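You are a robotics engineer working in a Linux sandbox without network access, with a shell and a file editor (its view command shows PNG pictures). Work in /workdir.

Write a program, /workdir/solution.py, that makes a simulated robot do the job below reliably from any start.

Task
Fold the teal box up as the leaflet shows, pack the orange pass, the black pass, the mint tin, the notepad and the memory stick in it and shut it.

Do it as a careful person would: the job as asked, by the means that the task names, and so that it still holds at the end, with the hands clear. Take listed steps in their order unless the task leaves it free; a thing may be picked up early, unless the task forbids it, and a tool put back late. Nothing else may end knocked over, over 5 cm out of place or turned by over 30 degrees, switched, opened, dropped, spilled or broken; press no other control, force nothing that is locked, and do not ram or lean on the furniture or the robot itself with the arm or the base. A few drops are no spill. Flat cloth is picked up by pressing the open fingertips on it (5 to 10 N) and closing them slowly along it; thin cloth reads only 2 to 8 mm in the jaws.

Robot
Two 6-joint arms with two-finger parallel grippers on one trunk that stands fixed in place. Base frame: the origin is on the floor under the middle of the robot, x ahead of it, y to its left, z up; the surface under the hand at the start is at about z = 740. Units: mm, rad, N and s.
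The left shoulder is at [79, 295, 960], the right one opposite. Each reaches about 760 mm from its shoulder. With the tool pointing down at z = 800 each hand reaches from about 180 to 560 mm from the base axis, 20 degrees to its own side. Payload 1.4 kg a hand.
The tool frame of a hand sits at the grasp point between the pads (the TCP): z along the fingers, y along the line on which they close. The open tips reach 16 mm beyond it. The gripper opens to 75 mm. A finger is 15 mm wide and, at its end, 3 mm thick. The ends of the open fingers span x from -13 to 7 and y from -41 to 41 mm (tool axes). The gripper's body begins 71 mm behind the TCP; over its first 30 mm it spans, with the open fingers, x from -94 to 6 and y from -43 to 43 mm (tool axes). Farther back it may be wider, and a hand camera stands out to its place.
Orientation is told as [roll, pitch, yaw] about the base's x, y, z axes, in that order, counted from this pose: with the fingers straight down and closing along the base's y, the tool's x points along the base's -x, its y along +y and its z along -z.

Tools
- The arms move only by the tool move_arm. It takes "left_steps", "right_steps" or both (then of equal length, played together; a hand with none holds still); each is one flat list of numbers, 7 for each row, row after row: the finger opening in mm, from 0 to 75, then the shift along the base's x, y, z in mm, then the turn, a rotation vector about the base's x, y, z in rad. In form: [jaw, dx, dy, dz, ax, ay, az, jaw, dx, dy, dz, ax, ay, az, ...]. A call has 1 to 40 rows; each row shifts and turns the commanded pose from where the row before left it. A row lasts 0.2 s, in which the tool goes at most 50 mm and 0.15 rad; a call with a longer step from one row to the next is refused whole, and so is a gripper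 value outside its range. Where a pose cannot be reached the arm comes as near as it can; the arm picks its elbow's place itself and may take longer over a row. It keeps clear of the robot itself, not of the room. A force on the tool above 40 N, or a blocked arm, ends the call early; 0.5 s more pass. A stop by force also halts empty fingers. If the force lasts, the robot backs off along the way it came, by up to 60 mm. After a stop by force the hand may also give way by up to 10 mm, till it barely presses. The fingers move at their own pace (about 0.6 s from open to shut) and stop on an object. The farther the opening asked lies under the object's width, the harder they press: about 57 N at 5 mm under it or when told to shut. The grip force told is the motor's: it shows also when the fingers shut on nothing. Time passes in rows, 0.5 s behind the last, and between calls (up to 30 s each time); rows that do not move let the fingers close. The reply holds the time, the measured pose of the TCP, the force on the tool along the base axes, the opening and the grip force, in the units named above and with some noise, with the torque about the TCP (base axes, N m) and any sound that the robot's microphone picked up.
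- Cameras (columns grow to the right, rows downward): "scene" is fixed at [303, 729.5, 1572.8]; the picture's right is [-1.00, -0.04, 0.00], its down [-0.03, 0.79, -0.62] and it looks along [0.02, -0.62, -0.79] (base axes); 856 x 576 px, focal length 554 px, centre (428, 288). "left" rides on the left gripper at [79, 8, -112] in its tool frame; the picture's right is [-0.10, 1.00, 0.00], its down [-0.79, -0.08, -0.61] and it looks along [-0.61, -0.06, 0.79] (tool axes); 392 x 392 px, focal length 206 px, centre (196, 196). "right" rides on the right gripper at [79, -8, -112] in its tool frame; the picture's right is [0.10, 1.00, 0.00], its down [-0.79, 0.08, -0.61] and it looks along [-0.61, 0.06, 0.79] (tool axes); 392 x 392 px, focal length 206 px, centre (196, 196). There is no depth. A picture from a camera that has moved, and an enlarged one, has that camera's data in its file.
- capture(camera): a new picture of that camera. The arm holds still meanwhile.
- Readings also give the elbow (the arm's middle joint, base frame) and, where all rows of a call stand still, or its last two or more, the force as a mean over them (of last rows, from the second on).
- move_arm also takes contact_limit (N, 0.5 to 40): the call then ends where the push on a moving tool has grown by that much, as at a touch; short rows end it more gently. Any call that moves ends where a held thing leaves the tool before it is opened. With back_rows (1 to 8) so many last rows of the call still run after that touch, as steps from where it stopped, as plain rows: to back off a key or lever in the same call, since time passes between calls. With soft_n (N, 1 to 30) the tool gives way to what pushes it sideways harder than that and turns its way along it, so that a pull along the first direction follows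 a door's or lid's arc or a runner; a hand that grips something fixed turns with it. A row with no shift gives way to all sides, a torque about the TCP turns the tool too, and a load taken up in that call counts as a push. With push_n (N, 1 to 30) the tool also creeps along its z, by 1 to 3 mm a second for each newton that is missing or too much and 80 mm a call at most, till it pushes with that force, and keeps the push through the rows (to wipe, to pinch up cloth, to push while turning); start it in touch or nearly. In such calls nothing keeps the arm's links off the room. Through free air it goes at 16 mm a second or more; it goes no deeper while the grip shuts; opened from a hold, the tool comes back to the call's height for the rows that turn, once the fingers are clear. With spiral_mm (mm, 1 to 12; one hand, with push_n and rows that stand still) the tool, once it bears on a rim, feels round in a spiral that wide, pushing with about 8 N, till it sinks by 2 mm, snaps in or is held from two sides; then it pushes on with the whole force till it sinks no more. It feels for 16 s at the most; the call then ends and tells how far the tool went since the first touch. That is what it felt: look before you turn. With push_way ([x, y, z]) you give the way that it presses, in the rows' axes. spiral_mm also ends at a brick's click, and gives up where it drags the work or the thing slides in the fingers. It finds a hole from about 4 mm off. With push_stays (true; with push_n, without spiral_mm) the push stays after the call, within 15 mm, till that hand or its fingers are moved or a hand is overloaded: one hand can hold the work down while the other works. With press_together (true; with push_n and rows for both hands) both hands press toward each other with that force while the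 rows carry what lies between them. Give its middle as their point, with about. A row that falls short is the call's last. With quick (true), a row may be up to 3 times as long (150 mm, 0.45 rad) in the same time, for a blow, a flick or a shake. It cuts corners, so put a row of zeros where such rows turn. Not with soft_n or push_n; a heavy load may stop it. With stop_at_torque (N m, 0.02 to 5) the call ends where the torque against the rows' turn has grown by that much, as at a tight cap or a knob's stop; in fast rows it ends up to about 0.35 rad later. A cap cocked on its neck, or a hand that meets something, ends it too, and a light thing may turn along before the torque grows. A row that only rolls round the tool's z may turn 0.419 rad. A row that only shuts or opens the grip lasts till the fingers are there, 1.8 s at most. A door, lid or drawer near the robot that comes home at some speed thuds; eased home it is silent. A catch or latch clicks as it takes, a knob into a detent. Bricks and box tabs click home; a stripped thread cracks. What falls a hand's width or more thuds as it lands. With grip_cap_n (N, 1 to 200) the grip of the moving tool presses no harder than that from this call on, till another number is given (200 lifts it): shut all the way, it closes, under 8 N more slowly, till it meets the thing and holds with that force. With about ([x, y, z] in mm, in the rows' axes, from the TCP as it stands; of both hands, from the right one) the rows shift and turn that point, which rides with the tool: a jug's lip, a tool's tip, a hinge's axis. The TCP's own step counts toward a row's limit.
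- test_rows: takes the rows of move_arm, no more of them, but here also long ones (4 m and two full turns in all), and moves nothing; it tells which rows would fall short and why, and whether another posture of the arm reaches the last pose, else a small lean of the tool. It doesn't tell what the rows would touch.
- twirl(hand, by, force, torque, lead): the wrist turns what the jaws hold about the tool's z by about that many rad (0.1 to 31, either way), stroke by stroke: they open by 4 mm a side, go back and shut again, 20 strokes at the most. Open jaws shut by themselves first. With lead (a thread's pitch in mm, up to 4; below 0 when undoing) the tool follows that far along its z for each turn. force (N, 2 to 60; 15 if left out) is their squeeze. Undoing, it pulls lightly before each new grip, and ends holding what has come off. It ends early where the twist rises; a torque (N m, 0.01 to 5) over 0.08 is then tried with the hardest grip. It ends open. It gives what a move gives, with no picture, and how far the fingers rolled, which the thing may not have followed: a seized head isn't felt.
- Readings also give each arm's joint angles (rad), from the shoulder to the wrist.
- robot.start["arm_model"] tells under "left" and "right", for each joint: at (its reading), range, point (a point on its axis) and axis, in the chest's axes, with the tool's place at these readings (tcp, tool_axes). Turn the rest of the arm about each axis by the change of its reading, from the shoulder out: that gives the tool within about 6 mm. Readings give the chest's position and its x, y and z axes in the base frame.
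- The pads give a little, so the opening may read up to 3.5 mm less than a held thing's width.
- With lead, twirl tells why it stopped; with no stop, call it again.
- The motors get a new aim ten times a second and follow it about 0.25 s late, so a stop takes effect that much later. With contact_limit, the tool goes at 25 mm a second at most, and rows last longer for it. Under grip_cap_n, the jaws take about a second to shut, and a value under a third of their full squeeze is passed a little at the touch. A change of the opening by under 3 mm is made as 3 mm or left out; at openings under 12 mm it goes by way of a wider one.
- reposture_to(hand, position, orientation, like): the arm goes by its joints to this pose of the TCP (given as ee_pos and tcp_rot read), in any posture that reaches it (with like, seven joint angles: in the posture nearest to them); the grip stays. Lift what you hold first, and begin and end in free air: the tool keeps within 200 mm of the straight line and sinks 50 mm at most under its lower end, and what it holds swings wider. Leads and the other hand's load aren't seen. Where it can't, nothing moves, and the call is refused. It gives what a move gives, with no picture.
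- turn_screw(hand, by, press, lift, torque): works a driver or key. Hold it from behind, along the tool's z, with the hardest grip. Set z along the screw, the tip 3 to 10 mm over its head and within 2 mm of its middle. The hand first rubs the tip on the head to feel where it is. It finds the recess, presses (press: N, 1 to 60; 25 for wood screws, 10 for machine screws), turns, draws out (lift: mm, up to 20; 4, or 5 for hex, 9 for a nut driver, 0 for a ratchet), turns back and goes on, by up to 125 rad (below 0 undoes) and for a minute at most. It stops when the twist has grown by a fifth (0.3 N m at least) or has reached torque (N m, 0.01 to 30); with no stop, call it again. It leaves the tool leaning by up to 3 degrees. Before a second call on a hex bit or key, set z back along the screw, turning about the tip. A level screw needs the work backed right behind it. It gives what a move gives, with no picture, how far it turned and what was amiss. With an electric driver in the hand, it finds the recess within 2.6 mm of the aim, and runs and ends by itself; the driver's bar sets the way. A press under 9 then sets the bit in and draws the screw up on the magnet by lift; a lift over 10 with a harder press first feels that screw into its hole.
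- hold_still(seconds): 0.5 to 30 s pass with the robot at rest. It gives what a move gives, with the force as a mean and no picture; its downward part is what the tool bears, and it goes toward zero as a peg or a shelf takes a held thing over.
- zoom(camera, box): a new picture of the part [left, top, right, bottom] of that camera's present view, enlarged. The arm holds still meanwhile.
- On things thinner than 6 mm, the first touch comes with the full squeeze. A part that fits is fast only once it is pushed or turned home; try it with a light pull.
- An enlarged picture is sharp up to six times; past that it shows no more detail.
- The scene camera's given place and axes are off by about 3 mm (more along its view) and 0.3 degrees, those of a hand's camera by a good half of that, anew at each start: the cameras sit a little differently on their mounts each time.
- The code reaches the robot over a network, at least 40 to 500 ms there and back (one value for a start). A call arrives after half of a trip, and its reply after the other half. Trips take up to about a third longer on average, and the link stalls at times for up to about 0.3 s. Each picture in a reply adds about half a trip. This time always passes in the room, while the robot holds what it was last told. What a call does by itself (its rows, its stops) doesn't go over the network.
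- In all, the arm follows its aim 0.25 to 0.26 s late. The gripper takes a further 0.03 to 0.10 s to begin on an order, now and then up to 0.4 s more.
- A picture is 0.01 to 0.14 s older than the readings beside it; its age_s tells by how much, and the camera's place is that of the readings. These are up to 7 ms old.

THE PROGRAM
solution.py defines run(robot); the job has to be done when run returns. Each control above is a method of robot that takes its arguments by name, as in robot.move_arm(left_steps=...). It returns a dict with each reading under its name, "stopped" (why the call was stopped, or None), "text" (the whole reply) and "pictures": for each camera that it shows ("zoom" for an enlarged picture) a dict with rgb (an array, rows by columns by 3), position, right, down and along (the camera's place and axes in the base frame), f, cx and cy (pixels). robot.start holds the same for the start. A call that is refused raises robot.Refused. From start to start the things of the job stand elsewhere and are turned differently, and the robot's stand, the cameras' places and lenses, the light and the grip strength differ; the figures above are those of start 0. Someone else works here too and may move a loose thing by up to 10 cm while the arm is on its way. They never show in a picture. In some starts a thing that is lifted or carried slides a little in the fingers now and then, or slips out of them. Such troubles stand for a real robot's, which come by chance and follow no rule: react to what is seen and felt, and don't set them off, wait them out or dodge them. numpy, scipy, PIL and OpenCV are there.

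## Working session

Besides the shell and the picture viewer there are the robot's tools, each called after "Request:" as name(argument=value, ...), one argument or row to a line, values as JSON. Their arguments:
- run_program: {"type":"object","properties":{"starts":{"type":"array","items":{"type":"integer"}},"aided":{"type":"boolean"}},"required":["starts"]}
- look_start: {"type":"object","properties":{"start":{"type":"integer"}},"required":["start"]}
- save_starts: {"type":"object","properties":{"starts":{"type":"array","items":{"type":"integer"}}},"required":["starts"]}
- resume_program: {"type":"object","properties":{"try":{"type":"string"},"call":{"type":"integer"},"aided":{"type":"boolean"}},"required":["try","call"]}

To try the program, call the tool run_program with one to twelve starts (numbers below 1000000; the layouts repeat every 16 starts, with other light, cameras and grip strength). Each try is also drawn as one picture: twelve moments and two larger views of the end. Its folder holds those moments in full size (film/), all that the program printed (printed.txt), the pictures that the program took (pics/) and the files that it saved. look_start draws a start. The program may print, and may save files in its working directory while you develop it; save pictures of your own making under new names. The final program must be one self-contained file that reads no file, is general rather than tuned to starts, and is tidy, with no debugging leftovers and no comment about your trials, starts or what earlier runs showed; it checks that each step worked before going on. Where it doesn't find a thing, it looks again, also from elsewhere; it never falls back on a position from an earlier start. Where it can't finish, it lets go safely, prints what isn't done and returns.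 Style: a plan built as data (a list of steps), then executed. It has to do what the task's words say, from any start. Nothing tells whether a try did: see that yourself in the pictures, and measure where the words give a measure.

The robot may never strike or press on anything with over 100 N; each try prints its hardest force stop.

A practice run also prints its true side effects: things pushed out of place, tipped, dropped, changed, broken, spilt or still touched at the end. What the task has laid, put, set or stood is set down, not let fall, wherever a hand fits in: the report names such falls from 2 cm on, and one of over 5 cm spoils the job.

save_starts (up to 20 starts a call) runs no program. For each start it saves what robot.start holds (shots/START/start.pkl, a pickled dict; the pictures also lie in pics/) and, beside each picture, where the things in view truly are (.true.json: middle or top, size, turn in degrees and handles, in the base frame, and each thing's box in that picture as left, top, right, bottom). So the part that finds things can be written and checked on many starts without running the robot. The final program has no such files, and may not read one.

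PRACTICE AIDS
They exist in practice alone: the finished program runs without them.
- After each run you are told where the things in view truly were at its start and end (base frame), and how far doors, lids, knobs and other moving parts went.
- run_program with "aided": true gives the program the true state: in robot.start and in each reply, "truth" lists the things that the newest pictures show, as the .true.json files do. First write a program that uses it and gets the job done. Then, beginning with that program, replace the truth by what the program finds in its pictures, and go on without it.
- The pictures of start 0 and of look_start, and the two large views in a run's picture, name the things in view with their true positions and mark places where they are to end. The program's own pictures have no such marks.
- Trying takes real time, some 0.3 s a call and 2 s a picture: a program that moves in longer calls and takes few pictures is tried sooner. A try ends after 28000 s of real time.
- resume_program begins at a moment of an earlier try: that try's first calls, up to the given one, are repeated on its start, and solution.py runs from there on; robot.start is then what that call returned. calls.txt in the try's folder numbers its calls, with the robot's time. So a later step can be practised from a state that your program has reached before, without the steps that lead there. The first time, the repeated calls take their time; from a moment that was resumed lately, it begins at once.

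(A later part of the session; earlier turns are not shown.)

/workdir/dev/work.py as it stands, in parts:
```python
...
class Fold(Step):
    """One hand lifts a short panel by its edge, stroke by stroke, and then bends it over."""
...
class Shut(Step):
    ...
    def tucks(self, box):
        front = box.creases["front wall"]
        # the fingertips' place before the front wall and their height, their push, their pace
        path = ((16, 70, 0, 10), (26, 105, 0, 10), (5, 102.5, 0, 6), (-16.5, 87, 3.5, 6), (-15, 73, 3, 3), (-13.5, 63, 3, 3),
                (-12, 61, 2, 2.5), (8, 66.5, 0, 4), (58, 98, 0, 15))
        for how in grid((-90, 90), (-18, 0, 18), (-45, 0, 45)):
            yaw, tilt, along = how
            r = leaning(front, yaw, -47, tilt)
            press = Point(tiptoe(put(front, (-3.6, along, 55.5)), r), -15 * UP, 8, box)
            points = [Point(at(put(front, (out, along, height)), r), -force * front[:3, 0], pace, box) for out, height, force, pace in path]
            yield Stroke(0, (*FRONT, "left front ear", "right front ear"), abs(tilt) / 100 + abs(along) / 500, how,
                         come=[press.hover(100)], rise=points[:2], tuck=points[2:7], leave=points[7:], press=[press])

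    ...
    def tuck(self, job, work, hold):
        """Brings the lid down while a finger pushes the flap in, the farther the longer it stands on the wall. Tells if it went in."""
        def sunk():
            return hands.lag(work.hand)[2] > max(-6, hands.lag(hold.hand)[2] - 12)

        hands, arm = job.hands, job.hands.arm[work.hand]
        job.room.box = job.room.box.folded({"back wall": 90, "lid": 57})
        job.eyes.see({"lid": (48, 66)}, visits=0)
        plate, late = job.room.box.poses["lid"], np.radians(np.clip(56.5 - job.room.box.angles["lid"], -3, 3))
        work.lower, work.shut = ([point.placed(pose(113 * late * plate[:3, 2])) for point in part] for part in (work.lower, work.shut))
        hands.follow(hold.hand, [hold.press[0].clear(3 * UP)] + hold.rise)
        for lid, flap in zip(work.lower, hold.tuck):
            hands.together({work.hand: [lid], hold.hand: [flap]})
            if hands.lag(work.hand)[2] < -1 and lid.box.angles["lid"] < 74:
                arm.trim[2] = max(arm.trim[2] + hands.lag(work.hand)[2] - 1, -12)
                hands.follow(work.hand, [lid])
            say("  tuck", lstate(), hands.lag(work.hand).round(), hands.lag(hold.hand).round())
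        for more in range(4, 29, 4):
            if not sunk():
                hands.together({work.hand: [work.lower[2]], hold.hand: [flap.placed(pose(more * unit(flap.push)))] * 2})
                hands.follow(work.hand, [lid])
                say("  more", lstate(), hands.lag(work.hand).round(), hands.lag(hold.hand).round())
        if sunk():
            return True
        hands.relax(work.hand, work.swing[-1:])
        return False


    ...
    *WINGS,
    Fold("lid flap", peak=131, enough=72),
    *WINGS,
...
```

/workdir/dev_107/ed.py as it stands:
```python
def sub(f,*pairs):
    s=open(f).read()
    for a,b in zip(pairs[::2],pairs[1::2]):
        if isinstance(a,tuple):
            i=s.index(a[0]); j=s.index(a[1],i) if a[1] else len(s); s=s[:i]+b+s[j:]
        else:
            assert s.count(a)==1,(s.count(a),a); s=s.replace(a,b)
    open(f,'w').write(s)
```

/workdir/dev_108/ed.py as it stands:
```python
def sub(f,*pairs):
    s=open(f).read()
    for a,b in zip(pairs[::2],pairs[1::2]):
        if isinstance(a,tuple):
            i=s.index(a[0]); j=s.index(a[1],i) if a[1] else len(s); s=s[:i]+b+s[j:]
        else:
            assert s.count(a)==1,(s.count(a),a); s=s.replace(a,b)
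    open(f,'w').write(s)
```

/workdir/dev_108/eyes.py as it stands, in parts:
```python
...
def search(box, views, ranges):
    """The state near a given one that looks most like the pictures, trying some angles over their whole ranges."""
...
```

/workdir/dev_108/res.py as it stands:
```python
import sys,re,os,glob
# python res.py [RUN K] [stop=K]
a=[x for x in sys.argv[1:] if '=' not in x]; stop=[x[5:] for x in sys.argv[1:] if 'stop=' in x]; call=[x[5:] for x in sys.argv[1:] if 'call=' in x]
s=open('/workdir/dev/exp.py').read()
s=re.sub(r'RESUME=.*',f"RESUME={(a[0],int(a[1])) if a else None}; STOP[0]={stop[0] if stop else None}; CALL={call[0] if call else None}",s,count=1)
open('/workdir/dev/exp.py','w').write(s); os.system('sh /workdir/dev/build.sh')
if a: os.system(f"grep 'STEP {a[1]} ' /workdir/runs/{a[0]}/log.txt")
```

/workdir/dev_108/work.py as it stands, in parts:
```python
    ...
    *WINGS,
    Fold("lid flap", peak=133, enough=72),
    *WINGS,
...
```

View /tmp/a.png

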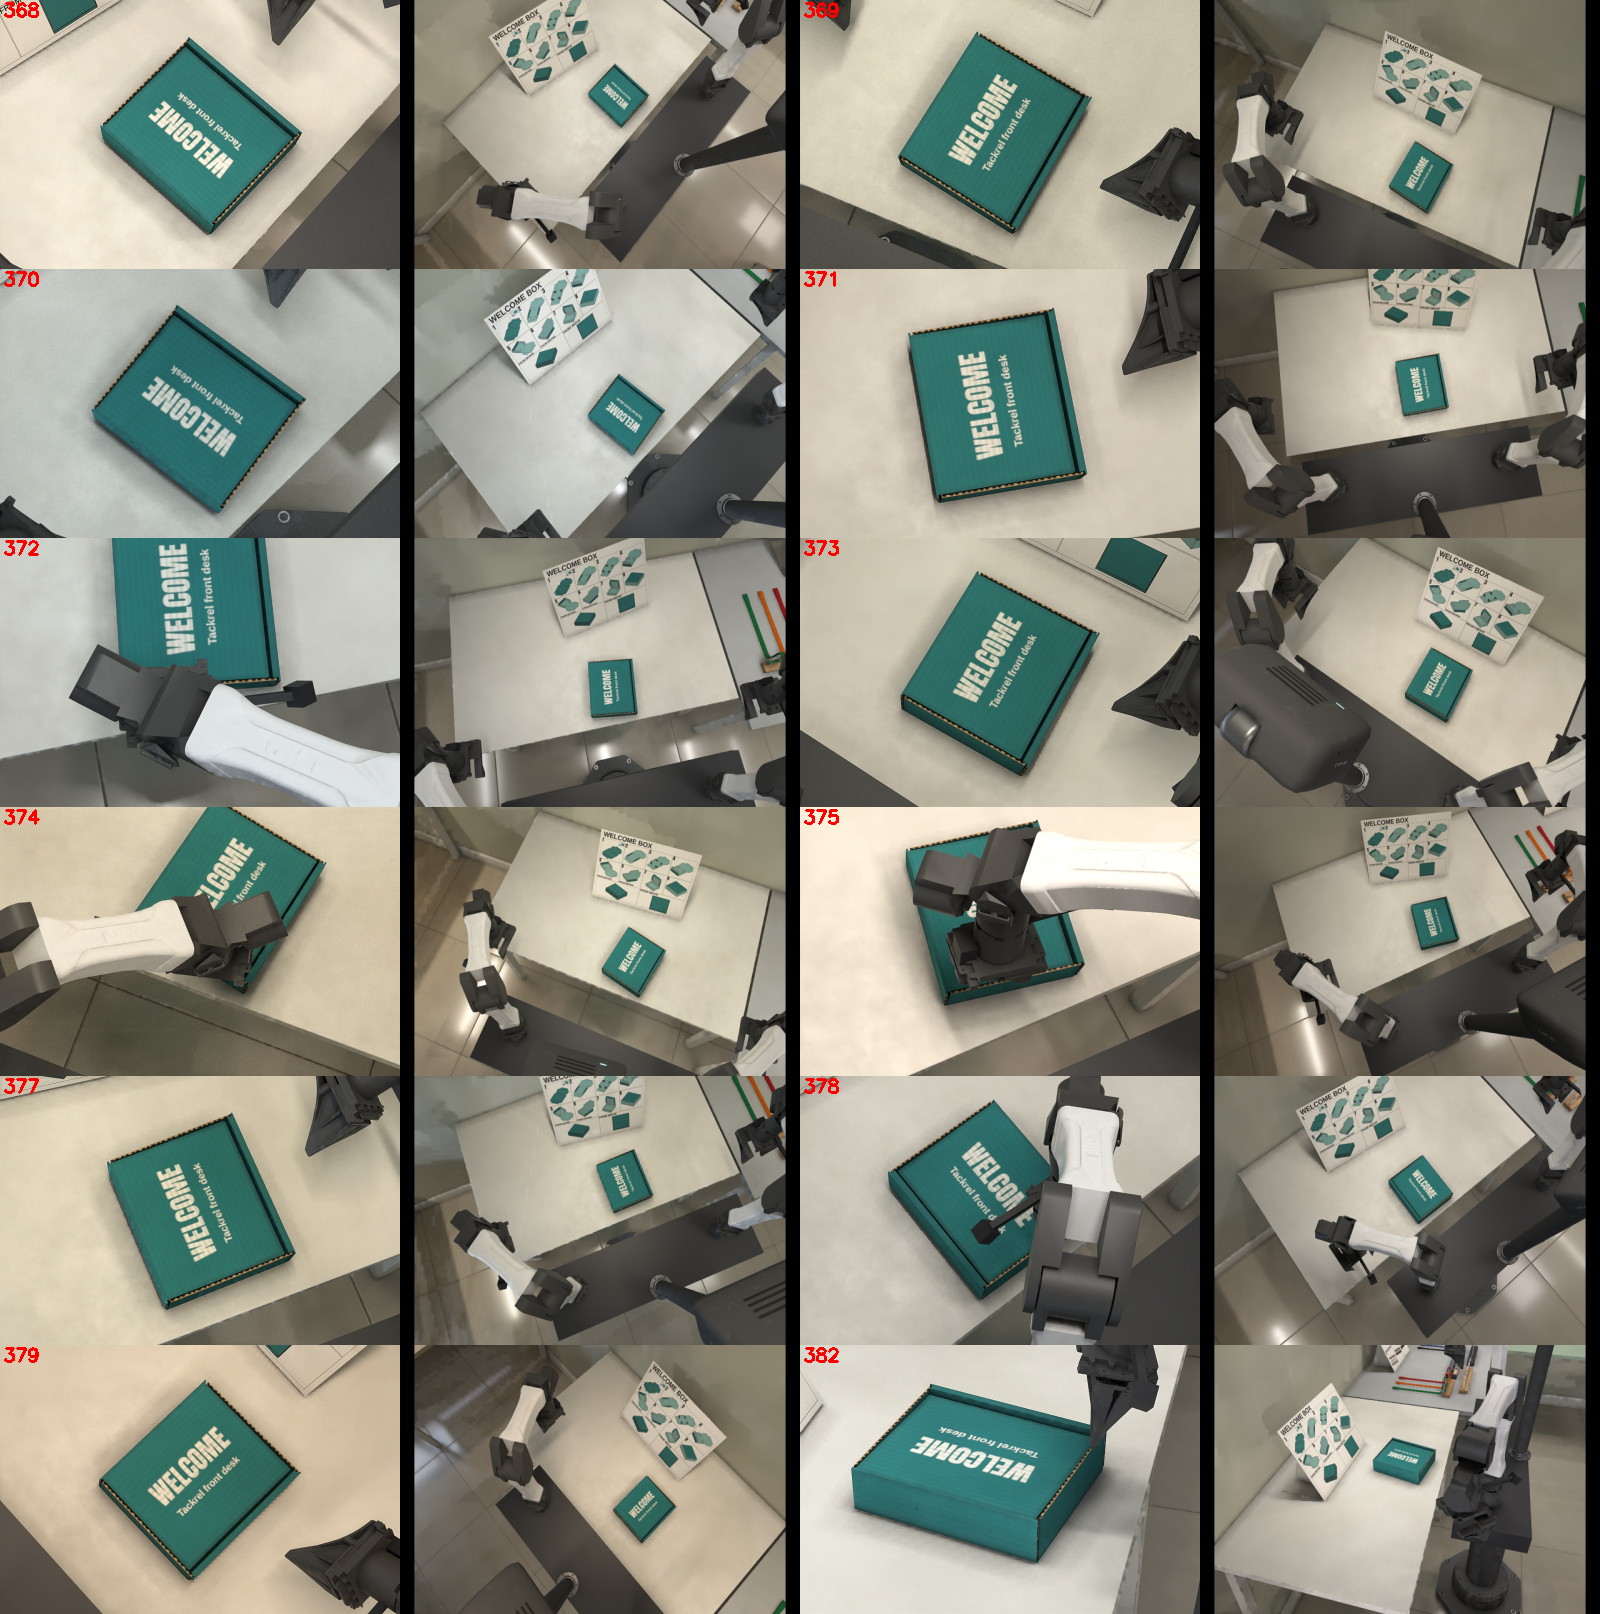

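```bash
cd /workdir/dev; for s in 369 370 382; do echo == $s; sed -n '/STEP 37/,$p' ../runs/112_start$s/log.txt | cut -c1-190; done; sed -n 10,34p ../runs/112_start369/log.txt | cut -c1-200
```

```text
== 369
[747] STEP 37 Shut lid t 1482 cpu 71
[747]  settle [0.95] l(-90, 32, 0, 0) r(90, 0, 0) 
[752]  see lrs 372/564 361,-62,-11 e2,0,0 l0,2,1 r-1,-2,2
[755]   swing [359.0, -59.0] t0 pz[376.0, 31.0, 794.0] Lid57 Lw90 Rw92 Fl75 T90 [2. 3. 0.]
[758]  see lrs 158/192 361,-61,-11 e2,6,0 l1,3,0 r-1,-3,-3 Lid58~0(57)
[760]   tuck [359.0, -59.0] t0 pz[376.0, 31.0, 794.0] Lid63 Lw90 Rw92 Fl75 T90 [2. 1. 0.] [4. 1. 3.]
[762]   tuck [359.0, -59.0] t0 pz[376.0, 31.0, 795.0] Lid64 Lw90 Rw92 Fl110 T90 [ 2.  0. -1.] [ 3. -1.  2.]
[764]   tuck [359.0, -59.0] t0 pz[376.0, 31.0, 794.0] Lid68 Lw90 Rw92 Fl108 T90 [ 2.  1. -1.] [ 3. -0.  4.]
[765]   tuck [359.0, -59.0] t0 pz[376.0, 31.0, 794.0] Lid72 Lw90 Rw92 Fl106 T90 [ 2.  1. -2.] [3. 0. 5.]
[766]   tuck [359.0, -59.0] t0 pz[376.0, 31.0, 794.0] Lid74 Lw90 Rw92 Fl103 T90 [ 2.  0. -8.] [3. 1. 6.]
[768]   more [359.0, -59.0] t0 pz[376.0, 31.0, 794.0] Lid73 Lw90 Rw92 Fl104 T90 [ 2.  0. -9.] [4. 4. 8.]
[770]   more [359.0, -59.0] t0 pz[376.0, 30.0, 794.0] Lid73 Lw90 Rw92 Fl107 T90 [ 2.  1. -8.] [4. 5. 9.]
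[772]   more [359.0, -60.0] t0 pz[377.0, 29.0, 794.0] Lid74 Lw90 Rw92 Fl114 T90 [ 1.  2. -8.] [3. 4. 9.]
[774]   more [360.0, -60.0] t0 pz[377.0, 30.0, 794.0] Lid74 Lw90 Rw92 Fl118 T90 [ 1.  3. -9.] [3. 4. 9.]
[776]   more [360.0, -60.0] t0 pz[377.0, 30.0, 794.0] Lid74 Lw90 Rw92 Fl123 T90 [ 1.  2. -8.] [3. 5. 8.]
[778]   more [360.0, -59.0] t0 pz[377.0, 31.0, 794.0] Lid74 Lw90 Rw92 Fl129 T90 [ 1.  3. -7.] [2. 4. 8.]
[780]   more [361.0, -57.0] t0 pz[377.0, 33.0, 795.0] Lid76 Lw90 Rw92 Fl133 T90 [ 1.  3. -5.] [2. 4. 8.]
[786]  see lrs 344/496 363,-50,-11 e1,0,0 l0,4,1 r0,-3,0 B97~0(97) B53~1(51) Lid44~1(46)
[786]  settle [1.0] l(-90, 32, 0, 0) r(90, 0, 0) 
[791]  see lrs 316/483 363,-50,-11 e1,0,0 l0,3,1 r1,-3,0
[794]   swing [361.0, -46.0] t0 pz[378.0, 46.0, 794.0] Lid63 Lw90 Rw91 Fl76 T90 [ 3. -2.  5.]
[797]  see lrs 149/187 363,-49,-11 e2,4,0 l0,2,0 r0,-3,-3 Lid61~0(63)
[799]   tuck [361.0, -46.0] t0 pz[378.0, 45.0, 794.0] Lid68 Lw90 Rw91 Fl76 T90 [ 3. -2.  5.] [4. 1. 2.]
[800]   tuck [363.0, -39.0] t0 pz[380.0, 55.0, 794.0] Lid74 Lw90 Rw91 Fl93 T90 [ 3. -2.  6.] [ 2. -3. -1.]
[801]   tuck [363.0, -38.0] t0 pz[380.0, 55.0, 794.0] Lid78 Lw90 Rw91 Fl92 T90 [ 3. -3.  6.] [ 3. -2.  0.]
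[802]   tuck [363.0, -38.0] t0 pz[380.0, 55.0, 794.0] Lid81 Lw90 Rw91 Fl92 T90 [ 3. -3.  4.] [ 3. -2.  0.]
[803]   tuck [363.0, -38.0] t0 pz[380.0, 55.0, 794.0] Lid85 Lw90 Rw91 Fl92 T90 [ 3. -3.  4.] [ 3. -2.  0.]
[806]   91 [363.0, -38.0] t0 pz[379.0, 54.0, 794.0] Lid94 Lw90 Rw91 Fl86 T90 [ 4. -2.  5.]
[811]  see lrs 380/510 365,-42,-10 e2,0,0 l-1,4,2 r0,-4,1 B176~9(182) B89~0(88) Lid87~9(94) Fl91~3(86)
[813]  see lrsr 438/601 365,-42,-10 e2,0,0 l0,5,2 r0,-4,1 r0,0,3 B176~9(182) B89~0(88) Lid88~9(94) Fl91~3(86)
[816]  see lrsrl 515/690 365,-42,-10 e1,0,0 l-1,5,2 r0,-4,1 r-1,0,3 l2,0,1 B181~5(182) B89~0(88) Lid92~5(94) Fl91~3(86)
[816] STEP 38 SetBack box t 1625 cpu 76
[816] STEP 39 Shut lid t 1625 cpu 76
[817] END cpu 76 clock 1630.9
== 370
[694] STEP 37 Shut lid t 1498 cpu 64
[694]  settle [1.0] l(-90, 32, 0, 0) r(90, 0, 0) 
[699]  see lrs 278/494 404,-9,9 e4,1,0 l0,1,0 r2,-3,1
[702]   swing [401.0, -7.0] t0 B90 Lid55 Lw91 Rw94 Fl74 T84 [ 1.  4. -1.]
[705]  see lrs 100/122 403,-8,9 e3,2,0 l-1,3,0 r1,-4,-3 Lid56~1(55)
[708]   tuck [401.0, -7.0] t0 B90 Lid62 Lw91 Rw94 Fl72 T84 [ 2.  1. -1.] [2. 2. 4.]
[710]   tuck [401.0, -7.0] t0 B90 Lid64 Lw91 Rw94 Fl110 T84 [ 2.  1. -1.] [ 2. -1.  6.]
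[711]   tuck [401.0, -7.0] t0 B90 Lid69 Lw91 Rw94 Fl110 T84 [ 2.  2. -1.] [ 3. -1.  7.]
[712]   tuck [401.0, -7.0] t0 B90 Lid72 Lw91 Rw94 Fl108 T84 [ 2.  2. -2.] [ 3. -1.  7.]
[713]   tuck [401.0, -7.0] t0 B91 Lid74 Lw91 Rw94 Fl106 T84 [ 2.  1. -8.] [ 3. -0.  8.]
[715]   more [401.0, -7.0] t0 B91 Lid73 Lw91 Rw94 Fl105 T84 [  1.   1. -10.] [2. 3. 8.]
[717]   more [401.0, -7.0] t0 B91 Lid73 Lw91 Rw94 Fl108 T84 [ 1.  1. -9.] [ 2.  4. 10.]
[719]   more [401.0, -7.0] t0 B91 Lid74 Lw91 Rw94 Fl112 T84 [ 1.  2. -9.] [ 2.  5. 12.]
[721]   more [402.0, -8.0] t0 B90 Lid74 Lw91 Rw94 Fl120 T84 [-1.  3. -9.] [ 0.  4. 10.]
[723]   more [402.0, -7.0] t0 B90 Lid75 Lw91 Rw94 Fl124 T84 [-1.  3. -7.] [ 0.  5. 11.]
[725]   more [402.0, -5.0] t0 B90 Lid76 Lw91 Rw94 Fl129 T84 [-1.  2. -6.] [0. 5. 9.]
[727]   more [401.0, -2.0] t0 pz[387.0, 88.0, 794.0] Lid77 Lw91 Rw94 Fl132 T84 [-0.  1. -3.] [1. 4. 9.]
[733]  see lrs 232/435 400,8,9 e3,1,0 l0,2,0 r3,-4,0 B100~0(98) B52~0(51) Lid49~1(47)
[733]  settle [1.0] l(-90, 32, 0, 0) r(90, 0, 0) 
[738]  see lrs 224/426 401,7,9 e3,1,0 l-1,3,0 r3,-3,0
[741]   swing [399.0, 10.0] t0 B87 Lid63 Lw91 Rw94 Fl77 T87 [ 2. -3.  6.]
[744]  see lrs 84/117 401,11,9 e3,4,0 l-1,3,1 r0,-2,-2 Lid60~1(63)
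[746]   tuck [399.0, 9.0] t0 B87 Lid68 Lw91 Rw94 Fl77 T87 [ 1. -1.  5.] [ 2. -0.  1.]
[747]   tuck [398.0, 19.0] t0 B86 Lid73 Lw91 Rw94 Fl98 T87 [ 1. -3.  4.] [ 4. -5.  1.]
[748]   tuck [397.0, 20.0] t0 B86 Lid78 Lw91 Rw94 Fl96 T87 [ 2. -4.  5.] [ 5. -5.  1.]
[749]   tuck [397.0, 21.0] t0 B87 Lid81 Lw91 Rw94 Fl94 T87 [ 2. -4.  5.] [ 5. -4.  2.]
[750]   tuck [397.0, 21.0] t0 pz[383.0, 114.0, 794.0] Lid85 Lw91 Rw94 Fl92 T87 [ 2. -4.  6.] [ 5. -4.  2.]
[753]   91 [397.0, 21.0] t0 pz[383.0, 113.0, 794.0] Lid94 Lw91 Rw94 Fl85 T87 [ 2. -3.  6.]
[758]  see lrs 388/567 400,18,9 e4,1,0 l-1,4,1 r4,-5,0 B188~2(182) B95~2(88) Lid94~4(94) Fl91~3(86)
[761]  see lrsl 491/710 400,19,8 e4,1,0 l-2,6,2 r3,-6,1 l1,0,1 B179~0(182) B89~1(88) Lid90~1(94) Fl91~3(86)
[761] STEP 38 SetBack box t 1638 cpu 68
[761] STEP 39 Shut lid t 1638 cpu 68
[762] END cpu 68 clock 1643.5
== 382
[750] STEP 37 Shut lid t 1589 cpu 80
[750]  settle [0.82] l(-90, 32, -18, 0) r(90, 0, 0) 
[755]  see lrs 201/342 401,41,-11 e7,6,0 l1,2,-1 r0,-3,1
[758]   swing [394.0, 35.0] t0 pz[412.0, 125.0, 794.0] Lid57 Lw90 Rw94 Fl80 T93 [ 7.  1. -1.]
[761]  see lrs 181/266 402,40,-11 e8,9,0 l0,3,0 r-1,-5,-4 Lid57~1(57)
[763]   tuck [394.0, 35.0] t0 pz[412.0, 124.0, 794.0] Lid64 Lw90 Rw94 Fl80 T93 [ 7. -0. -1.] [1. 1. 1.]
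[764]   tuck [394.0, 35.0] t0 pz[412.0, 125.0, 794.0] Lid67 Lw90 Rw94 Fl112 T93 [ 7. -1. -0.] [ 0. -1. -3.]
[765]   tuck [394.0, 35.0] t0 pz[412.0, 127.0, 794.0] Lid74 Lw90 Rw94 Fl109 T93 [ 6. -3. -0.] [-0.  0. -0.]
[766]   tuck [394.0, 35.0] t0 pz[412.0, 128.0, 794.0] Lid80 Lw90 Fl107 T93 [ 6. -3.  1.] [ 2.  0. -0.]
[767]   tuck [394.0, 36.0] t0 pz[412.0, 128.0, 794.0] Lid84 Lw90 Fl102 T93 [ 6. -3. -0.] [3. 0. 1.]
[770]   91 [394.0, 36.0] t0 B88 Lid94 Lw90 Fl86 T92 [ 5. -2.  1.]
[775]  see lrs 167/287 402,39,-11 e8,4,0 l1,1,0 r-2,-2,-2 B153~1 B93~2 Lid60~2(94)!
[777]  see lrsl 228/417 403,39,-11 e9,3,0 l2,1,0 r-1,-2,-2 l-3,0,-1 B183~22(181) B89~2(88) Lid94~22(94)
[780]  see lrslr 288/556 402,39,-11 e8,3,0 l2,1,0 r-2,-2,-2 l-4,1,0 r1,-1,1 B143~0(181)! B88~1(88) Lid55~1(94)! Fl91~3(86)
[780]  settle [1.0] l(-90, 32, 0, 0) r(90, 0, 0) 
[780] route -0.47
[785]  see lrs 188/344 402,40,-11 e8,4,0 l0,1,0 r-2,-2,0 Lid55~0(94)! Fl91~3(86)
[788]   swing [394.0, 36.0] t0 B88 Lid94 Lw90 Fl86 T92 [ 7. -2.  1.]
[791]  see lrs 163/281 403,41,-11 e9,5,0 l-2,2,1 r-1,-5,-4 Lid69~1(94)!
[793]   tuck [394.0, 36.0] t0 B88 Lid94 Lw90 Fl86 T92 [ 7. -4.  3.] [-0.  1. -0.]
[794]   tuck [394.0, 36.0] t0 B88 Lid94 Lw90 Fl86 T92 [ 9. -3.  4.] [-2. -7. -7.]
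[795]   tuck [394.0, 36.0] t0 B88 Lid94 Lw90 Fl86 T92 [ 7. -4.  3.] [ 0. -5. -3.]
[796]   tuck [394.0, 36.0] t0 B88 Lid94 Lw90 Fl86 T92 [ 8. -4.  4.] [ 1. -6. -5.]
[797]   tuck [394.0, 36.0] t0 B88 Lid94 Lw90 Fl86 T92 [ 8. -4.  4.] [ 1. -3. -4.]
[800]   91 [394.0, 36.0] t0 B88 Lid94 Lw90 Fl85 T92 [ 9. -4.  5.]
[805]  see lrs 317/496 402,38,-11 e8,2,0 l1,1,1 r-1,-3,-2 B182~1(182) B102~3(88)! Lid79~3(94)! Fl91~3(85)
[805] STEP 38 SetBack box t 1727 cpu 85
[805]  settle [1.0] l(120, 16, 0) 
[809]  see ls 219/367 403,42,-11 e9,7,0 l-2,-2,2 Lid79~0(94)! Fl91~3(85)
[812]  see ls 242/323 429,30,-11 e8,-1,0 l-1,0,2 B165~25(182)! B85~1(88) Lid80~25(94)! Fl91~3(85)
[814]  see lsl 395/476 430,29,-11 e9,-2,0 l0,1,3 l-2,0,6 B181~0(182) B83~1(88) Lid97~1(94) Fl91~3(85)
[814] STEP 39 Shut lid t 1745 cpu 87
[815] END cpu 86 clock 1751.2
[58]   spot mem l 0.96 643,367,-112 e2,-2 z749
[58] survey edge 242 lea[613.  88.  -6.] ora[ 357. -346.  148.] bla[ 553. -272.   25.] min[301. 424. -62.] not[421. 419. -90.] mem[ 643.  367. -112.]
[58] STEP 0 Fetch orange pass t 87 cpu 7
[58] STEP 1 Fetch black pass t 87 cpu 7
[58] STEP 2 Fetch mint tin t 87 cpu 7
[58] STEP 3 Fetch notepad t 87 cpu 7
[58] STEP 4 Fetch memory stick t 87 cpu 7
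[60]   spot mem l 0.95 642,367,-111 e1,-2 z749
[60]  carry memory stick left 30 lean 38.0 [520. 484. -96.]
[63]   spot mem l 0.92 642,366,-114 e2,-3 z749
[65]   grip 31.7 [ 2. -0.  5.]
[66] LEFT 7 16
[71] TROUBLE the memory stick slipped out
[79]  see ls 260/260 402,-8,-8 e0,0,0 l0,0,0
[81]   spot mem l 0.95 643,366,-115 e1,-3 z749
[82]   spot mem l 0.96 643,367,-115 e2,-2 z749
[82]  carry memory stick left 30 lean 38.0 [ 520.  484. -100.]
[85]   spot mem l 0.93 643,367,-116 e2,-2 z749
[87]   grip 31.7 [3. 0. 4.]
[93]   spot mem l 0.97 520,485,-99 e3,-1 z749
[95]   spot mem l 0.97 520,484,-98 e3,-2 z749
[95] STEP 5 Fold right side t 151 cpu 9
[95]  settle [-1.0, 0.57] [335. -60. -10.]
[95]  slide 1.0 l(-60, 200, 0, 0, 0) r(0, -45, 0, 0, 0)
[106]  see lrs 279/283 346,-52,-9 e0,0,0 l0,0,0 r0,0,0
```

```bash
cd /workdir/dev; sed -n 1,125p look.py; cat > tk.py <<'EOF'
import glob,re,os,sys,numpy as np
rows=[]
for run in sys.argv[1:]:
  for d in sorted(glob.glob(f'/workdir/runs/{run}_start*')):
    try: s=open(d+'/log.txt').read()
    except Exception: continue
    if 'Shut lid' not in s: continue
    sh=s[s.index('Shut lid'):].split(' swing ')
    if len(sh)<2: continue
    a=sh[1]
    T=[]
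    for l in a.splitlines():
        if ' tuck ' in l:
            g=lambda k: float((re.search(k+r'(-?\d+)',l) or [0,'nan'])[1])
            xy=np.array(re.search(r'tuck \[(.*?)\]',l)[1].split(','),float) if re.search(r'tuck \[(.*?)\]',l) else np.full(2,np.nan)
            lag=np.array(re.findall(r'\[([^\[\]]*)\]',l)[-1].split(),float)
            T.append((g('Lid'),g('Fl'),xy,lag))
    if len(T)<5: continue
    z=lambda L,F: 53+173.2*np.cos(np.radians(L))+43.8*np.sin(np.radians(90+L+F))
    m=[h-t[3][2]-z(*t[:2]) for h,t in zip((102.5,87,73,63,61),T)]
    rows.append((np.round(m).tolist(),[t[0] for t in T],[t[1] for t in T][:2],[t[3][2] for t in T][:2],np.linalg.norm(T[-1][2]-T[0][2]).round(),a.count(' more'),len(sh)-1,os.path.basename(d)))
for r in sorted([r for r in rows if np.isfinite(r[0][0])],key=lambda r:r[0][0]): print(*[' '.join('%3.0f'%v for v in x)+' |' if isinstance(x,list) else x for x in r])
EOF
python3 tk.py 101 104 105 108 111 112
```

```text
# ---------------------------------------------------------------- looking

class Eyes:
    """Keeps the room as the cameras show it."""

    def __init__(self, hands):
        self.hands, self.body, self.room = hands, hands.body, hands.room
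        self.wide = View(self.body.robot.start["pictures"]["scene"])
        self.off = dict.fromkeys(HANDS, np.eye(4))

    def take(self, camera, points=None):
        """A picture that is ready for matching; the scene's is enlarged to some points."""
        crop = None
        if camera == "scene" and points is not None:
            px, size = self.wide.project(points).reshape(-1, 2), vec(*self.wide.teal.shape[::-1])
            half = size * np.clip(((np.ptp(px, axis=0) + 50) / size).max(), 0.25, 1) / 2
            middle = np.clip((px.min(0) + px.max(0)) / 2, half, size - half)
            crop = np.r_[middle - half, middle + half].round().tolist()
        view = self.body.look(camera, crop)
        keep(self.hands, camera, view)  # DEV
        prepare(view, [balls(arm, arm.now(), arm.width)[0] for arm in self.body.arm.values()], self.room.box)
        view.camera = camera
        if camera == "scene":
            view.pivot, view.spread = view.pose[:3, 3].copy(), np.repeat((0.5, 0.0008), 3)
        else:
            view.pivot, view.spread = put(self.body.arm[camera].now(), TIP), np.repeat((1.8, 0.007), 3)
        return view

    def visit(self, hand, target, away=220, swing=0):
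        """Takes a hand to where its camera sees a point from above, and gives that picture; None where it can't."""
        arm, options = self.hands.arm[hand], []
        for yaw, lean, more in grid((0, -25, 25, -50, 50, -80, 80), (0, 15, 30, 45), (0, 50, 110)):
            heading = bearing(arm, target)
            goal = looking(arm, target, tool(heading + swing + yaw, lean, heading), away + more)
            centres, inside = balls(arm, goal, 75)
            room = min(1, self.room.score(centres, inside), box_room(centres, self.room.box) / 3)
            options.append((room - abs(yaw) / 300 - lean / 150 - more / 400, room, goal))
        _, room, goal = max(options, key=score_of)
        if room < 0.3:
            return None
        other = self.hands.arm[OTHER[hand]]
        crowded = apart(balls(arm, goal, 75)[0], balls(other, other.goal, 75)[0]).min() < 70
        (self.hands.only if crowded else self.hands.arrive)({hand: goal}, {hand: 75})
        return self.take(hand)

    def survey(self):
        """Finds the blank, the errors of the scene camera and of the arms, the leaflet and the loose things."""
        for camera in ("scene", *HANDS) * 2:
            self.hands.only()
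            view = self.take(camera) if camera == "scene" else self.visit(camera, vec(400, 0, TABLE), 400)
            blank, share = find_blank(view) if view else (None, 0)
            if share < 0.25:
                continue
            self.room.box = blank
            self.hands.only()
            view = self.take("scene", blank.corners())
            self.room.box = blank = locate(view, blank if camera == "scene" else search(blank, [view], {}), (0.01, 1e-5))[0]
            self.body.scene = locate(view, blank, (3, 0.005))[1] @ self.body.scene
            world(blank)  # DEV
            ahead = [self.calibrate(hand) for hand in HANDS]
            if all(ahead):
                break
        else:
            raise Trouble("the flat box wasn't found")
        leaflet = find_leaflet(ahead + [self.take("scene")], blank)
        if leaflet is not None:
            self.room.things["leaflet"] = leaflet
        self.seek(list(LOOKS))
        for name in LOOKS:
            self.inspect(name)
        self.room.edge = min(blank.frame[0, 3] - 160, *(frame[0, 3] - 30 for frame in self.room.things.values()))
        across = [frame[1, 3] for frame in self.room.things.values()]
        self.room.span = min(across) - 60, max(across) + 60
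        say("survey edge", round(self.room.edge), *[f"{k[:3]}{xyyaw(f).round()}" for k, f in self.room.things.items()])

    def calibrate(self, hand):
        """Learns an arm's errors from pictures of the flat blank. If they agree, gives a picture of what lies beyond it."""
        arm, shots, view = self.hands.arm[hand], [], None
        for goal in survey_poses(arm, self.room):
            self.hands.arrive({hand: goal}, {hand: 75})
            shot = self.take(hand)
            edges = match_outline(shot, self.room.box)
            if edges:
                shots.append((shot, edges))
                if len(shots) in (1, 3):
                    fit_arm(arm, shots)
        while len(shots) > 4 and not view:
            misfit = fit_arm(arm, shots)
            shots.pop(misfit.argmax())
            if misfit.max() < 0.8:
                self.hands.arrive({hand: pose((330, 230 * arm.side, 1010), tool(-20 * arm.side, 48, -20 * arm.side))})
                view = self.take(hand)
        self.hands.only()
        return view

    def spot(self, name, view, least=0.68, misses=()):
        """Notes where a picture shows a thing; places of misses count less. Gives the likeness, or 0 where that is too little.
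        Among the box's shadows, a poor match can only confirm the place at which the thing was laid."""
        known, options = self.room.things.get(name), [(0, None)]
        for likeness, frame in candidates(view, name, self.room.box) if view else ():
            if likeness > 0.8 or name not in self.room.laid or min(frame[2, 3], known[2, 3]) == TABLE:
                options.append((likeness - 0.07 * sum(distance(frame, miss, 0) < 30 for miss in misses), frame))
            elif distance(frame, known, 0) < 25:
                options.append((likeness + 0.15, known))
        likeness, frame = max(options, key=score_of)
        if likeness > least:
            self.room.things[name] = frame
        if view: spotted(name, view, likeness, frame)  # DEV
        return likeness * (likeness > least)

    def seek(self, names, misses=()):
        """Looks for things from more and more places, till all are found."""
        def pictures():
            self.hands.only(jaws=dict.fromkeys(HANDS, 75))
            yield from map(self.take, ("scene", *HANDS))
            box = self.room.box
            for hand in HANDS:
                yield self.visit(hand, box.frame[:3, 3], 280)
            for (x, y), (hand, arm) in grid([(560, 400), (330, 420), (560, 120), (280, 120), (450, 600)], self.hands.arm.items()):
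                yield self.visit(hand, vec(x, y * arm.side, TABLE), 330)

        for view in pictures():
            names = [name for name in names if not self.spot(name, view, misses=misses)]
 -9  -9 -10 -10 -10 |  62  64  68  72  72 |  64  97 |   3   8 | 1.0 5 1 111_start358
 -8 -10  -9 -10 -10 |  63  65  70  72  72 |  67 100 |   7  13 | 1.0 5 1 105_start308
 -8  -8  -8  -8  -8 |  63  64  69  72  72 |  65 100 |   6   8 | 0.0 4 1 108_start324
 -8 -10 -10  -8 -10 |  62  63  68  72  72 |  64  99 |   2   7 | 1.0 5 1 111_start342
 -7  -9  -8  -8  -8 |  63  64  69  72  72 |  66 101 |   5   9 | 0.0 4 1 111_start345
 -7  -7  -9 -10 -10 |  64  66  70  72  72 |  67 103 |   9  14 | 1.0 3 1 111_start356
 -5  -6  -4  -4  -6 |  62  63  68  72  73 |  66 105 |  -0   4 | 2.0 3 1 108_start317
 -5  -4  -5  -7  -4 |  62  64  69  72  74 |  72 110 |   4   6 | 0.0 7 2 112_start370
 -4  -6  -5  -7  -7 |  63  64  70  73  73 |  68 106 |   4   7 | 2.0 4 1 108_start330
 -4  -4  -4  -4  23 |  63  65  70  74  84 |  69 110 |   4   8 | 6.0 0 1 111_start346
 -3  -5  -4  -5  -5 |  63  64  70  73  73 |  68 102 |   3   6 | 1.0 2 1 111_start340
 -2  -3  -2  -3  -4 |  63  65  71  74  74 |  74 108 |   5   7 | 0.0 3 1 112_start372
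 -2  -1  -0  23  31 |  62  65  70  81  85 |  77 110 |   3   5 | 2.0 0 1 112_start374
  0  -0  -5  -5  -2 |  63  64  68  72  74 |  75 110 |   3   2 | 0.0 7 2 112_start369
  2   3   4   5  14 |  62  64  70  74  79 |  81 115 |   1  -1 | 0.0 0 1 111_start350
  3   4  11  16  28 |  63  65  73  78  83 |  79 112 |   2   1 | 2.0 0 1 101_start81
  3  14  19  21  32 |  63  69  76  80  85 |  78 112 |   2   2 | 4.0 0 1 112_start371
  4   6  13  16  26 |  63  65  73  77  82 |  80 111 |   2  -2 | 0.0 0 1 108_start313
  4  21  23  24  37 |  63  70  76  80  85 |  76 111 |  -0  -2 | 4.0 0 1 108_start316
  4   5  15  21  36 |  63  65  74  79  85 |  74 108 |  -1  -1 | 2.0 0 1 112_start375
  5   5  14  23  34 |  64  66  74  80  85 |  77 109 |   3   2 | 2.0 0 1 101_start94
  5  15  10  12  23 |  63  68  72  76  81 |  80 106 |   1  -2 | 6.0 0 1 105_start302
  5   8  10  11  22 |  63  66  72  76  81 |  79 116 |  -0  -1 | 0.0 0 1 105_start307
  5  18  27  26  41 |  64  70  78  81  87 |  72 112 |   0   1 | 4.0 0 1 108_start314
  5   5  11  14  27 |  63  65  72  77  82 |  79 111 |  -0  -1 | 2.0 0 1 111_start359
  6  14  15  19  31 |  64  69  74  79  84 |  80 107 |   3   2 | 1.0 0 1 111_start343
  6  18  19  22  30 |  63  69  75  79  83 |  79 114 |  -1  -2 | 3.0 0 1 112_start368
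  6   7  15  18  27 |  64  66  74  78  83 |  77 112 |   2   0 | 2.0 0 1 112_start379
  7  13  20  24  33 |  64  67  75  80  84 |  80 103 |   2  -4 | 0.0 0 1 101_start86
  7   8  10  15  26 |  64  67  73  78  83 |  79 112 |   2   2 | 1.0 0 1 101_start88
  7   5   9   8  24 |  64  65  72  75  82 |  76 112 |   0  -0 | 1.0 0 1 105_start306
  7   7  11  19  27 |  63  66  72  78  82 |  80 112 |  -1  -0 | 2.0 0 1 111_start361
  8   5   8  14  26 |  64  66  72  77  82 |  82 109 |   2   2 | 0.0 0 1 101_start83
  8  14  17  17  29 |  66  70  76  80  85 |  77 109 |   6   5 | 1.0 0 1 101_start90
  8   9  11  16  37 |  64  66  72  77  85 |  73 110 |  -2  -2 | 3.0 0 1 105_start303
  8  18  26  27  38 |  65  70  78  81  86 |  69 107 |  -1   1 | 3.0 0 1 105_start304
  8   8  16  17  29 |  64  66  74  78  83 |  83 113 |   2  -1 | 1.0 0 1 105_start310
  8   7  12  19  31 |  64  66  73  78  83 |  80 110 |   1   0 | 1.0 0 1 105_start311
  8   8  12  14  25 |  64  66  73  77  82 |  84 111 |   3  -1 | 0.0 0 1 108_start326
  8  17  23  28  35 |  64  68  76  81  85 |  72 114 |  -3  -4 | 3.0 0 1 111_start362
  8  13  16  23  32 |  64  67  74  80  84 |  80 112 |   1  -3 | 1.0 0 2 112_start382
  9  19  23  27  36 |  64  69  76  80  83 |  80  96 |   0  -5 | 8.0 0 1 101_start84
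  9   9  10  13  25 |  64  66  72  76  82 |  81 111 |  -0  -2 | 0.0 0 1 108_start315
  9  17  21  22  31 |  64  69  76  80  84 |  80 113 |  -0  -1 | 1.0 0 1 112_start373
 10  17  21  23  32 |  64  68  75  79  84 |  78 117 |  -2  -4 | 2.0 0 1 101_start85
 10   8  14  18  30 |  64  66  73  78  83 |  81 112 |  -1  -1 | 2.0 0 1 105_start300
 10  13  14  18  26 |  64  67  73  78  82 |  83 114 |   0  -3 | 3.0 0 1 108_start214
 10  12  16  17  24 |  64  67  74  78  82 |  81 117 |  -1  -2 | 1.0 0 1 108_start334
 10  22  23  24  33 |  65  70  76  80  84 |  74 112 |  -1  -3 | 2.0 0 1 111_start366
 10  19  24  23  35 |  65  70  77  80  85 |  77 106 |   1  -1 | 3.0 0 1 112_start378
 11  19  25  27  39 |  64  69  76  80  85 |  80 110 |  -2  -3 | 5.0 0 1 101_start80
 11  23  26  24  35 |  65  71  77  80  85 |  78 104 |   0  -2 | 4.0 0 1 101_start95
 11  11  15  20  31 |  65  68  74  79  84 |  82 109 |   2   2 | 1.0 0 1 105_start305
 12  11  21  24  35 |  64  66  75  79  84 |  80 109 |  -3  -4 | 2.0 0 1 101_start92
 12  30  30  32  37 |  66  74  79  83  86 |  76 100 |   2   0 | 9.0 0 1 105_start309
 12   8  12  18  25 |  65  67  74  79  83 |  82 114 |   1   2 | 0.0 0 1 108_start312
 12   8  19  18  26 |  64  66  75  78  82 |  79 114 |  -3  -1 | 1.0 0 1 112_start377
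 13  15  23  29  41 |  65  68  76  81  86 |  82 106 |   0  -2 | 1.0 0 1 108_start318
 15  20  21  23  36 |  66  71  76  80  85 |  78 110 |  -1   1 | 4.0 0 1 101_start82
```

```bash
cd /workdir/dev; sed -n 125,190p look.py; grep -n "def search" -A48 eyes.py; grep -h -A4 "   91 " ../runs/1{05,08,11,12}_start*/log.txt | grep " see " | sed -E 's/.* see ([a-z]+) ([0-9]+\/[0-9]+).* [lr]-?[0-9]+,-?[0-9]+,-?[0-9]+ /\1 \2 /' | grep '!' | cut -c1-150
```

```text
            names = [name for name in names if not self.spot(name, view, misses=misses)]
            if not names:
                return
        raise Trouble(f"the {' and the '.join(names)} can't be found")

    def inspect(self, name):
        """Finds a thing, and makes sure of it by a close look."""
        misses = []
        for _ in range(6):
            likeness = 0
            for swing in (0, 40, -40):
                place = self.room.things[name][:3, 3]
                if likeness <= 0.78 and (likeness or misses or not swing):
                    likeness = self.spot(name, self.visit(nearer(place), place, 200, swing), likeness or 0.68) or likeness
            if likeness:
                return
            misses.append(self.room.things[name])
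            self.seek([name], misses[1:])
        raise Trouble(f"the {name} can't be made out")

    def see(self, ranges=None, visits=4):
        """Brings the box up to date. Ranges are the limits of the angles that may have changed much."""
        ranges, box = ranges or {}, self.room.box
        loose = [name for names in ranges for name in np.atleast_1d(names)]
        fast = {"back wall", "lid", *["front wall"] * int(box.angles["front wall"] < 3)} - set(loose) | set(LATCHED if box.latched else ())
        spread = np.r_[25, 25, 8, [0.2 if name in fast else 25 if name in loose else 1.5 if abs(box.angles[name]) < 3 else 3 for name in NAMES[1:]]]
        near = [hand for hand, arm in self.body.arm.items() if distance(arm.goal, self.hands.park[hand]) > 50]
        views = [self.take(camera, box.corners()) for camera in near + ["scene"]]
        for visit in range(visits + 1):
            found, covariance, corrections, sought, seen = fit(search(box, views, ranges), box, spread, views)
            unsure = [names for names in ranges if not settled(found, np.atleast_1d(names), covariance, sought, seen)]
            lost = seen.sum() < max(40, 0.5 * sought.sum())
            saw(found, views, ranges, covariance, corrections, sought, seen)  # DEV
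            self.room.box = found
            if visit == visits or not lost and (not unsure or visit >= 2):
                break
            panel = "floor" if lost else np.atleast_1d(unsure[0])[-1]
            target = found.corners()[NAMES.index(panel)].mean(0)
            view = self.visit((nearer(target), OTHER[nearer(target)])[visit % 2], target, 290 if lost else 210, 40 * (visit // 2))
            views += [view] * bool(view)
        self.off |= {view.camera: inv(correction) for view, correction in zip(views, corrections)}

    def move_for(self, hand, planned=HOME):
        """What takes strokes from where they were planned to the box, as this hand has to aim at it."""
        return self.off[hand] @ self.room.box.frame @ inv(planned)


def settled(box, names, covariance, sought, seen):
    """Whether the pictures tell well enough how far these creases are folded together."""
    pick = np.isin(NAMES, names)
    weights, angle = np.r_[0, 0, pick], sum(box.angles[name] for name in names)
    matters = 1 if "ear" in names[0] or angle > 40 else 0.5
    return np.sqrt(weights @ covariance @ weights) * matters < 3.5 and seen[pick].sum() >= 0.4 * sought[pick].sum()


def bearing(arm, point):
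    return np.degrees(np.arctan2(point[1] - 300 * arm.side, point[0] - 60))


def stretch(frame):
    """How far a place lies from the nearer shoulder."""
    return np.hypot(frame[0, 3] - 60, abs(frame[1, 3]) - 300)


def nearer(point):
    return "left" if point[1] > 0 else "right"
158:def search(box, views, ranges):
159-    """The state near a given one that looks most like the pictures, trying some angles over their whole ranges."""
160-    for view in views:
161-        view.grain = (2 * np.linalg.norm(view.pose[:3, 3] - box.frame[:3, 3]) / view.f) ** 2
162-    best = (likeness(box, views), box)
163-    better = lambda states: max([best] + [(likeness(state, views), state) for state in states], key=score_of)
164-    for step in (10, 4, 2):
165-        for _ in range(20):
166-            last, best = best, better(varied(best[1], side * step * way) for way in np.eye(3, 17) * [[1], [1], [0.3]] for side in (-1, 1))
167-            if best is last:
168-                break
169-        for names, (low, high) in ranges.items():
170-            names = np.atleast_1d(names)
171-            best = better(best[1].folded(dict.fromkeys(names, angle / len(names))) for angle in np.arange(low, high + 1, 3 + step / 2))
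172-    return best[1]
173-
174-
175-def correction(view, errors):
176-    return pose(errors[:3]) @ turn(view.pivot, errors[3:], 1)
177-
178-
179-def fit(start, expected, spread, views):
180-    """Fits the box, and small errors of the cameras, to the edges. Returns the box, its covariance, the cameras' corrections, and the marks sought and found."""
181-    loose = np.concatenate([spread, *[view.spread for view in views]])
182-    x = np.zeros(len(loose))
183-    x[:17] = np.r_[start.frame[:2, 3] - expected.frame[:2, 3], np.degrees(wrap(yaw_of(start.frame) - yaw_of(expected.frame))),
184-                   [start.angles[name] - expected.angles[name] for name in NAMES[1:]]]
185-    for reach in (12, 8, 5, 4, 3):
186-        box = varied(expected, x[:17])
187-        creases = np.array([box.creases[name] for name in NAMES[1:]])
188-        rows, offs, found, sought = [], [], [], []
189-        for k, view in enumerate(views):
190-            own = slice(17 + 6 * k, 23 + 6 * k)
191-            camera = correction(view, x[own]) @ view.pose
192-            marks, points, px, n, wanted = Edges(box, view, camera).match(reach)
193-            local = put(inv(camera), points)
194-            pull = np.c_[n, -dot(n, local[:, :2]) / local[:, 2]] * view.f / local[:, 2:] @ camera[:3, :3].T
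195-            row = np.zeros((len(marks), len(x)))
196-            row[:, :3] = np.c_[pull[:, :2], np.radians(np.cross(points - box.frame[:3, 3], pull)[:, 2])]
197-            row[:, 3:17] = np.radians(dot(np.cross(points[:, None] - creases[:, :3, 3], creases[:, :3, 1]), pull[:, None])) * CARRIES[MARK_PANEL[marks]]
198-            row[:, own] = -np.c_[pull, np.cross(points - view.pivot, pull)]
199-            noise = np.hypot(0.5, 0.5 * view.f / local[:, 2])
200-            rows.append(row / noise[:, None])
201-            offs.append(dot(px - view.project(points, camera), n) / noise)
202-            found.append(marks)
203-            sought.append(wanted)
204-        rows, offs, found, sought = map(np.concatenate, (rows, offs, found, sought))
205-        step = np.zeros(len(x))
206-        for _ in range(4):
lrs 398/538 B179~4 B94~1 Lid85~4(94)!
lrs 167/287 B153~1 B93~2 Lid60~2(94)!
lrslr 288/556 B143~0(181)! B88~1(88) Lid55~1(94)! Fl91~3(86)
lrs 317/496 B182~1(182) B102~3(88)! Lid79~3(94)! Fl91~3(85)
ls 219/367 Lid79~0(94)! Fl91~3(85)
```

```bash
cd /workdir/dev; cat > /tmp/e.py <<'EOF'
from ed import sub
sub('work.py','Fold("lid flap", peak=131, enough=72)','Fold("lid flap", peak=133, enough=72)',
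'''        path = ((16, 70, 0, 10), (26, 105, 0, 10), (5, 102.5, 0, 6), (-16.5, 87, 3.5, 6), (-15, 73, 3, 3), (-13.5, 63, 3, 3),''',
'''        path = ((16, 70, 0, 10), (26, 109, 0, 10), (5, 107, 0, 6), (-16.5, 90, 3.5, 6), (-15, 75, 3, 3), (-13.5, 64, 3, 3),''',
'''np.clip(56.5 - job.room.box.angles["lid"], -3, 3)''','''np.clip(56.5 - job.room.box.angles["lid"], -5, 3)''')
EOF
PYTHONPATH=. python3 /tmp/e.py; python res.py
```

```text
(no output)
```

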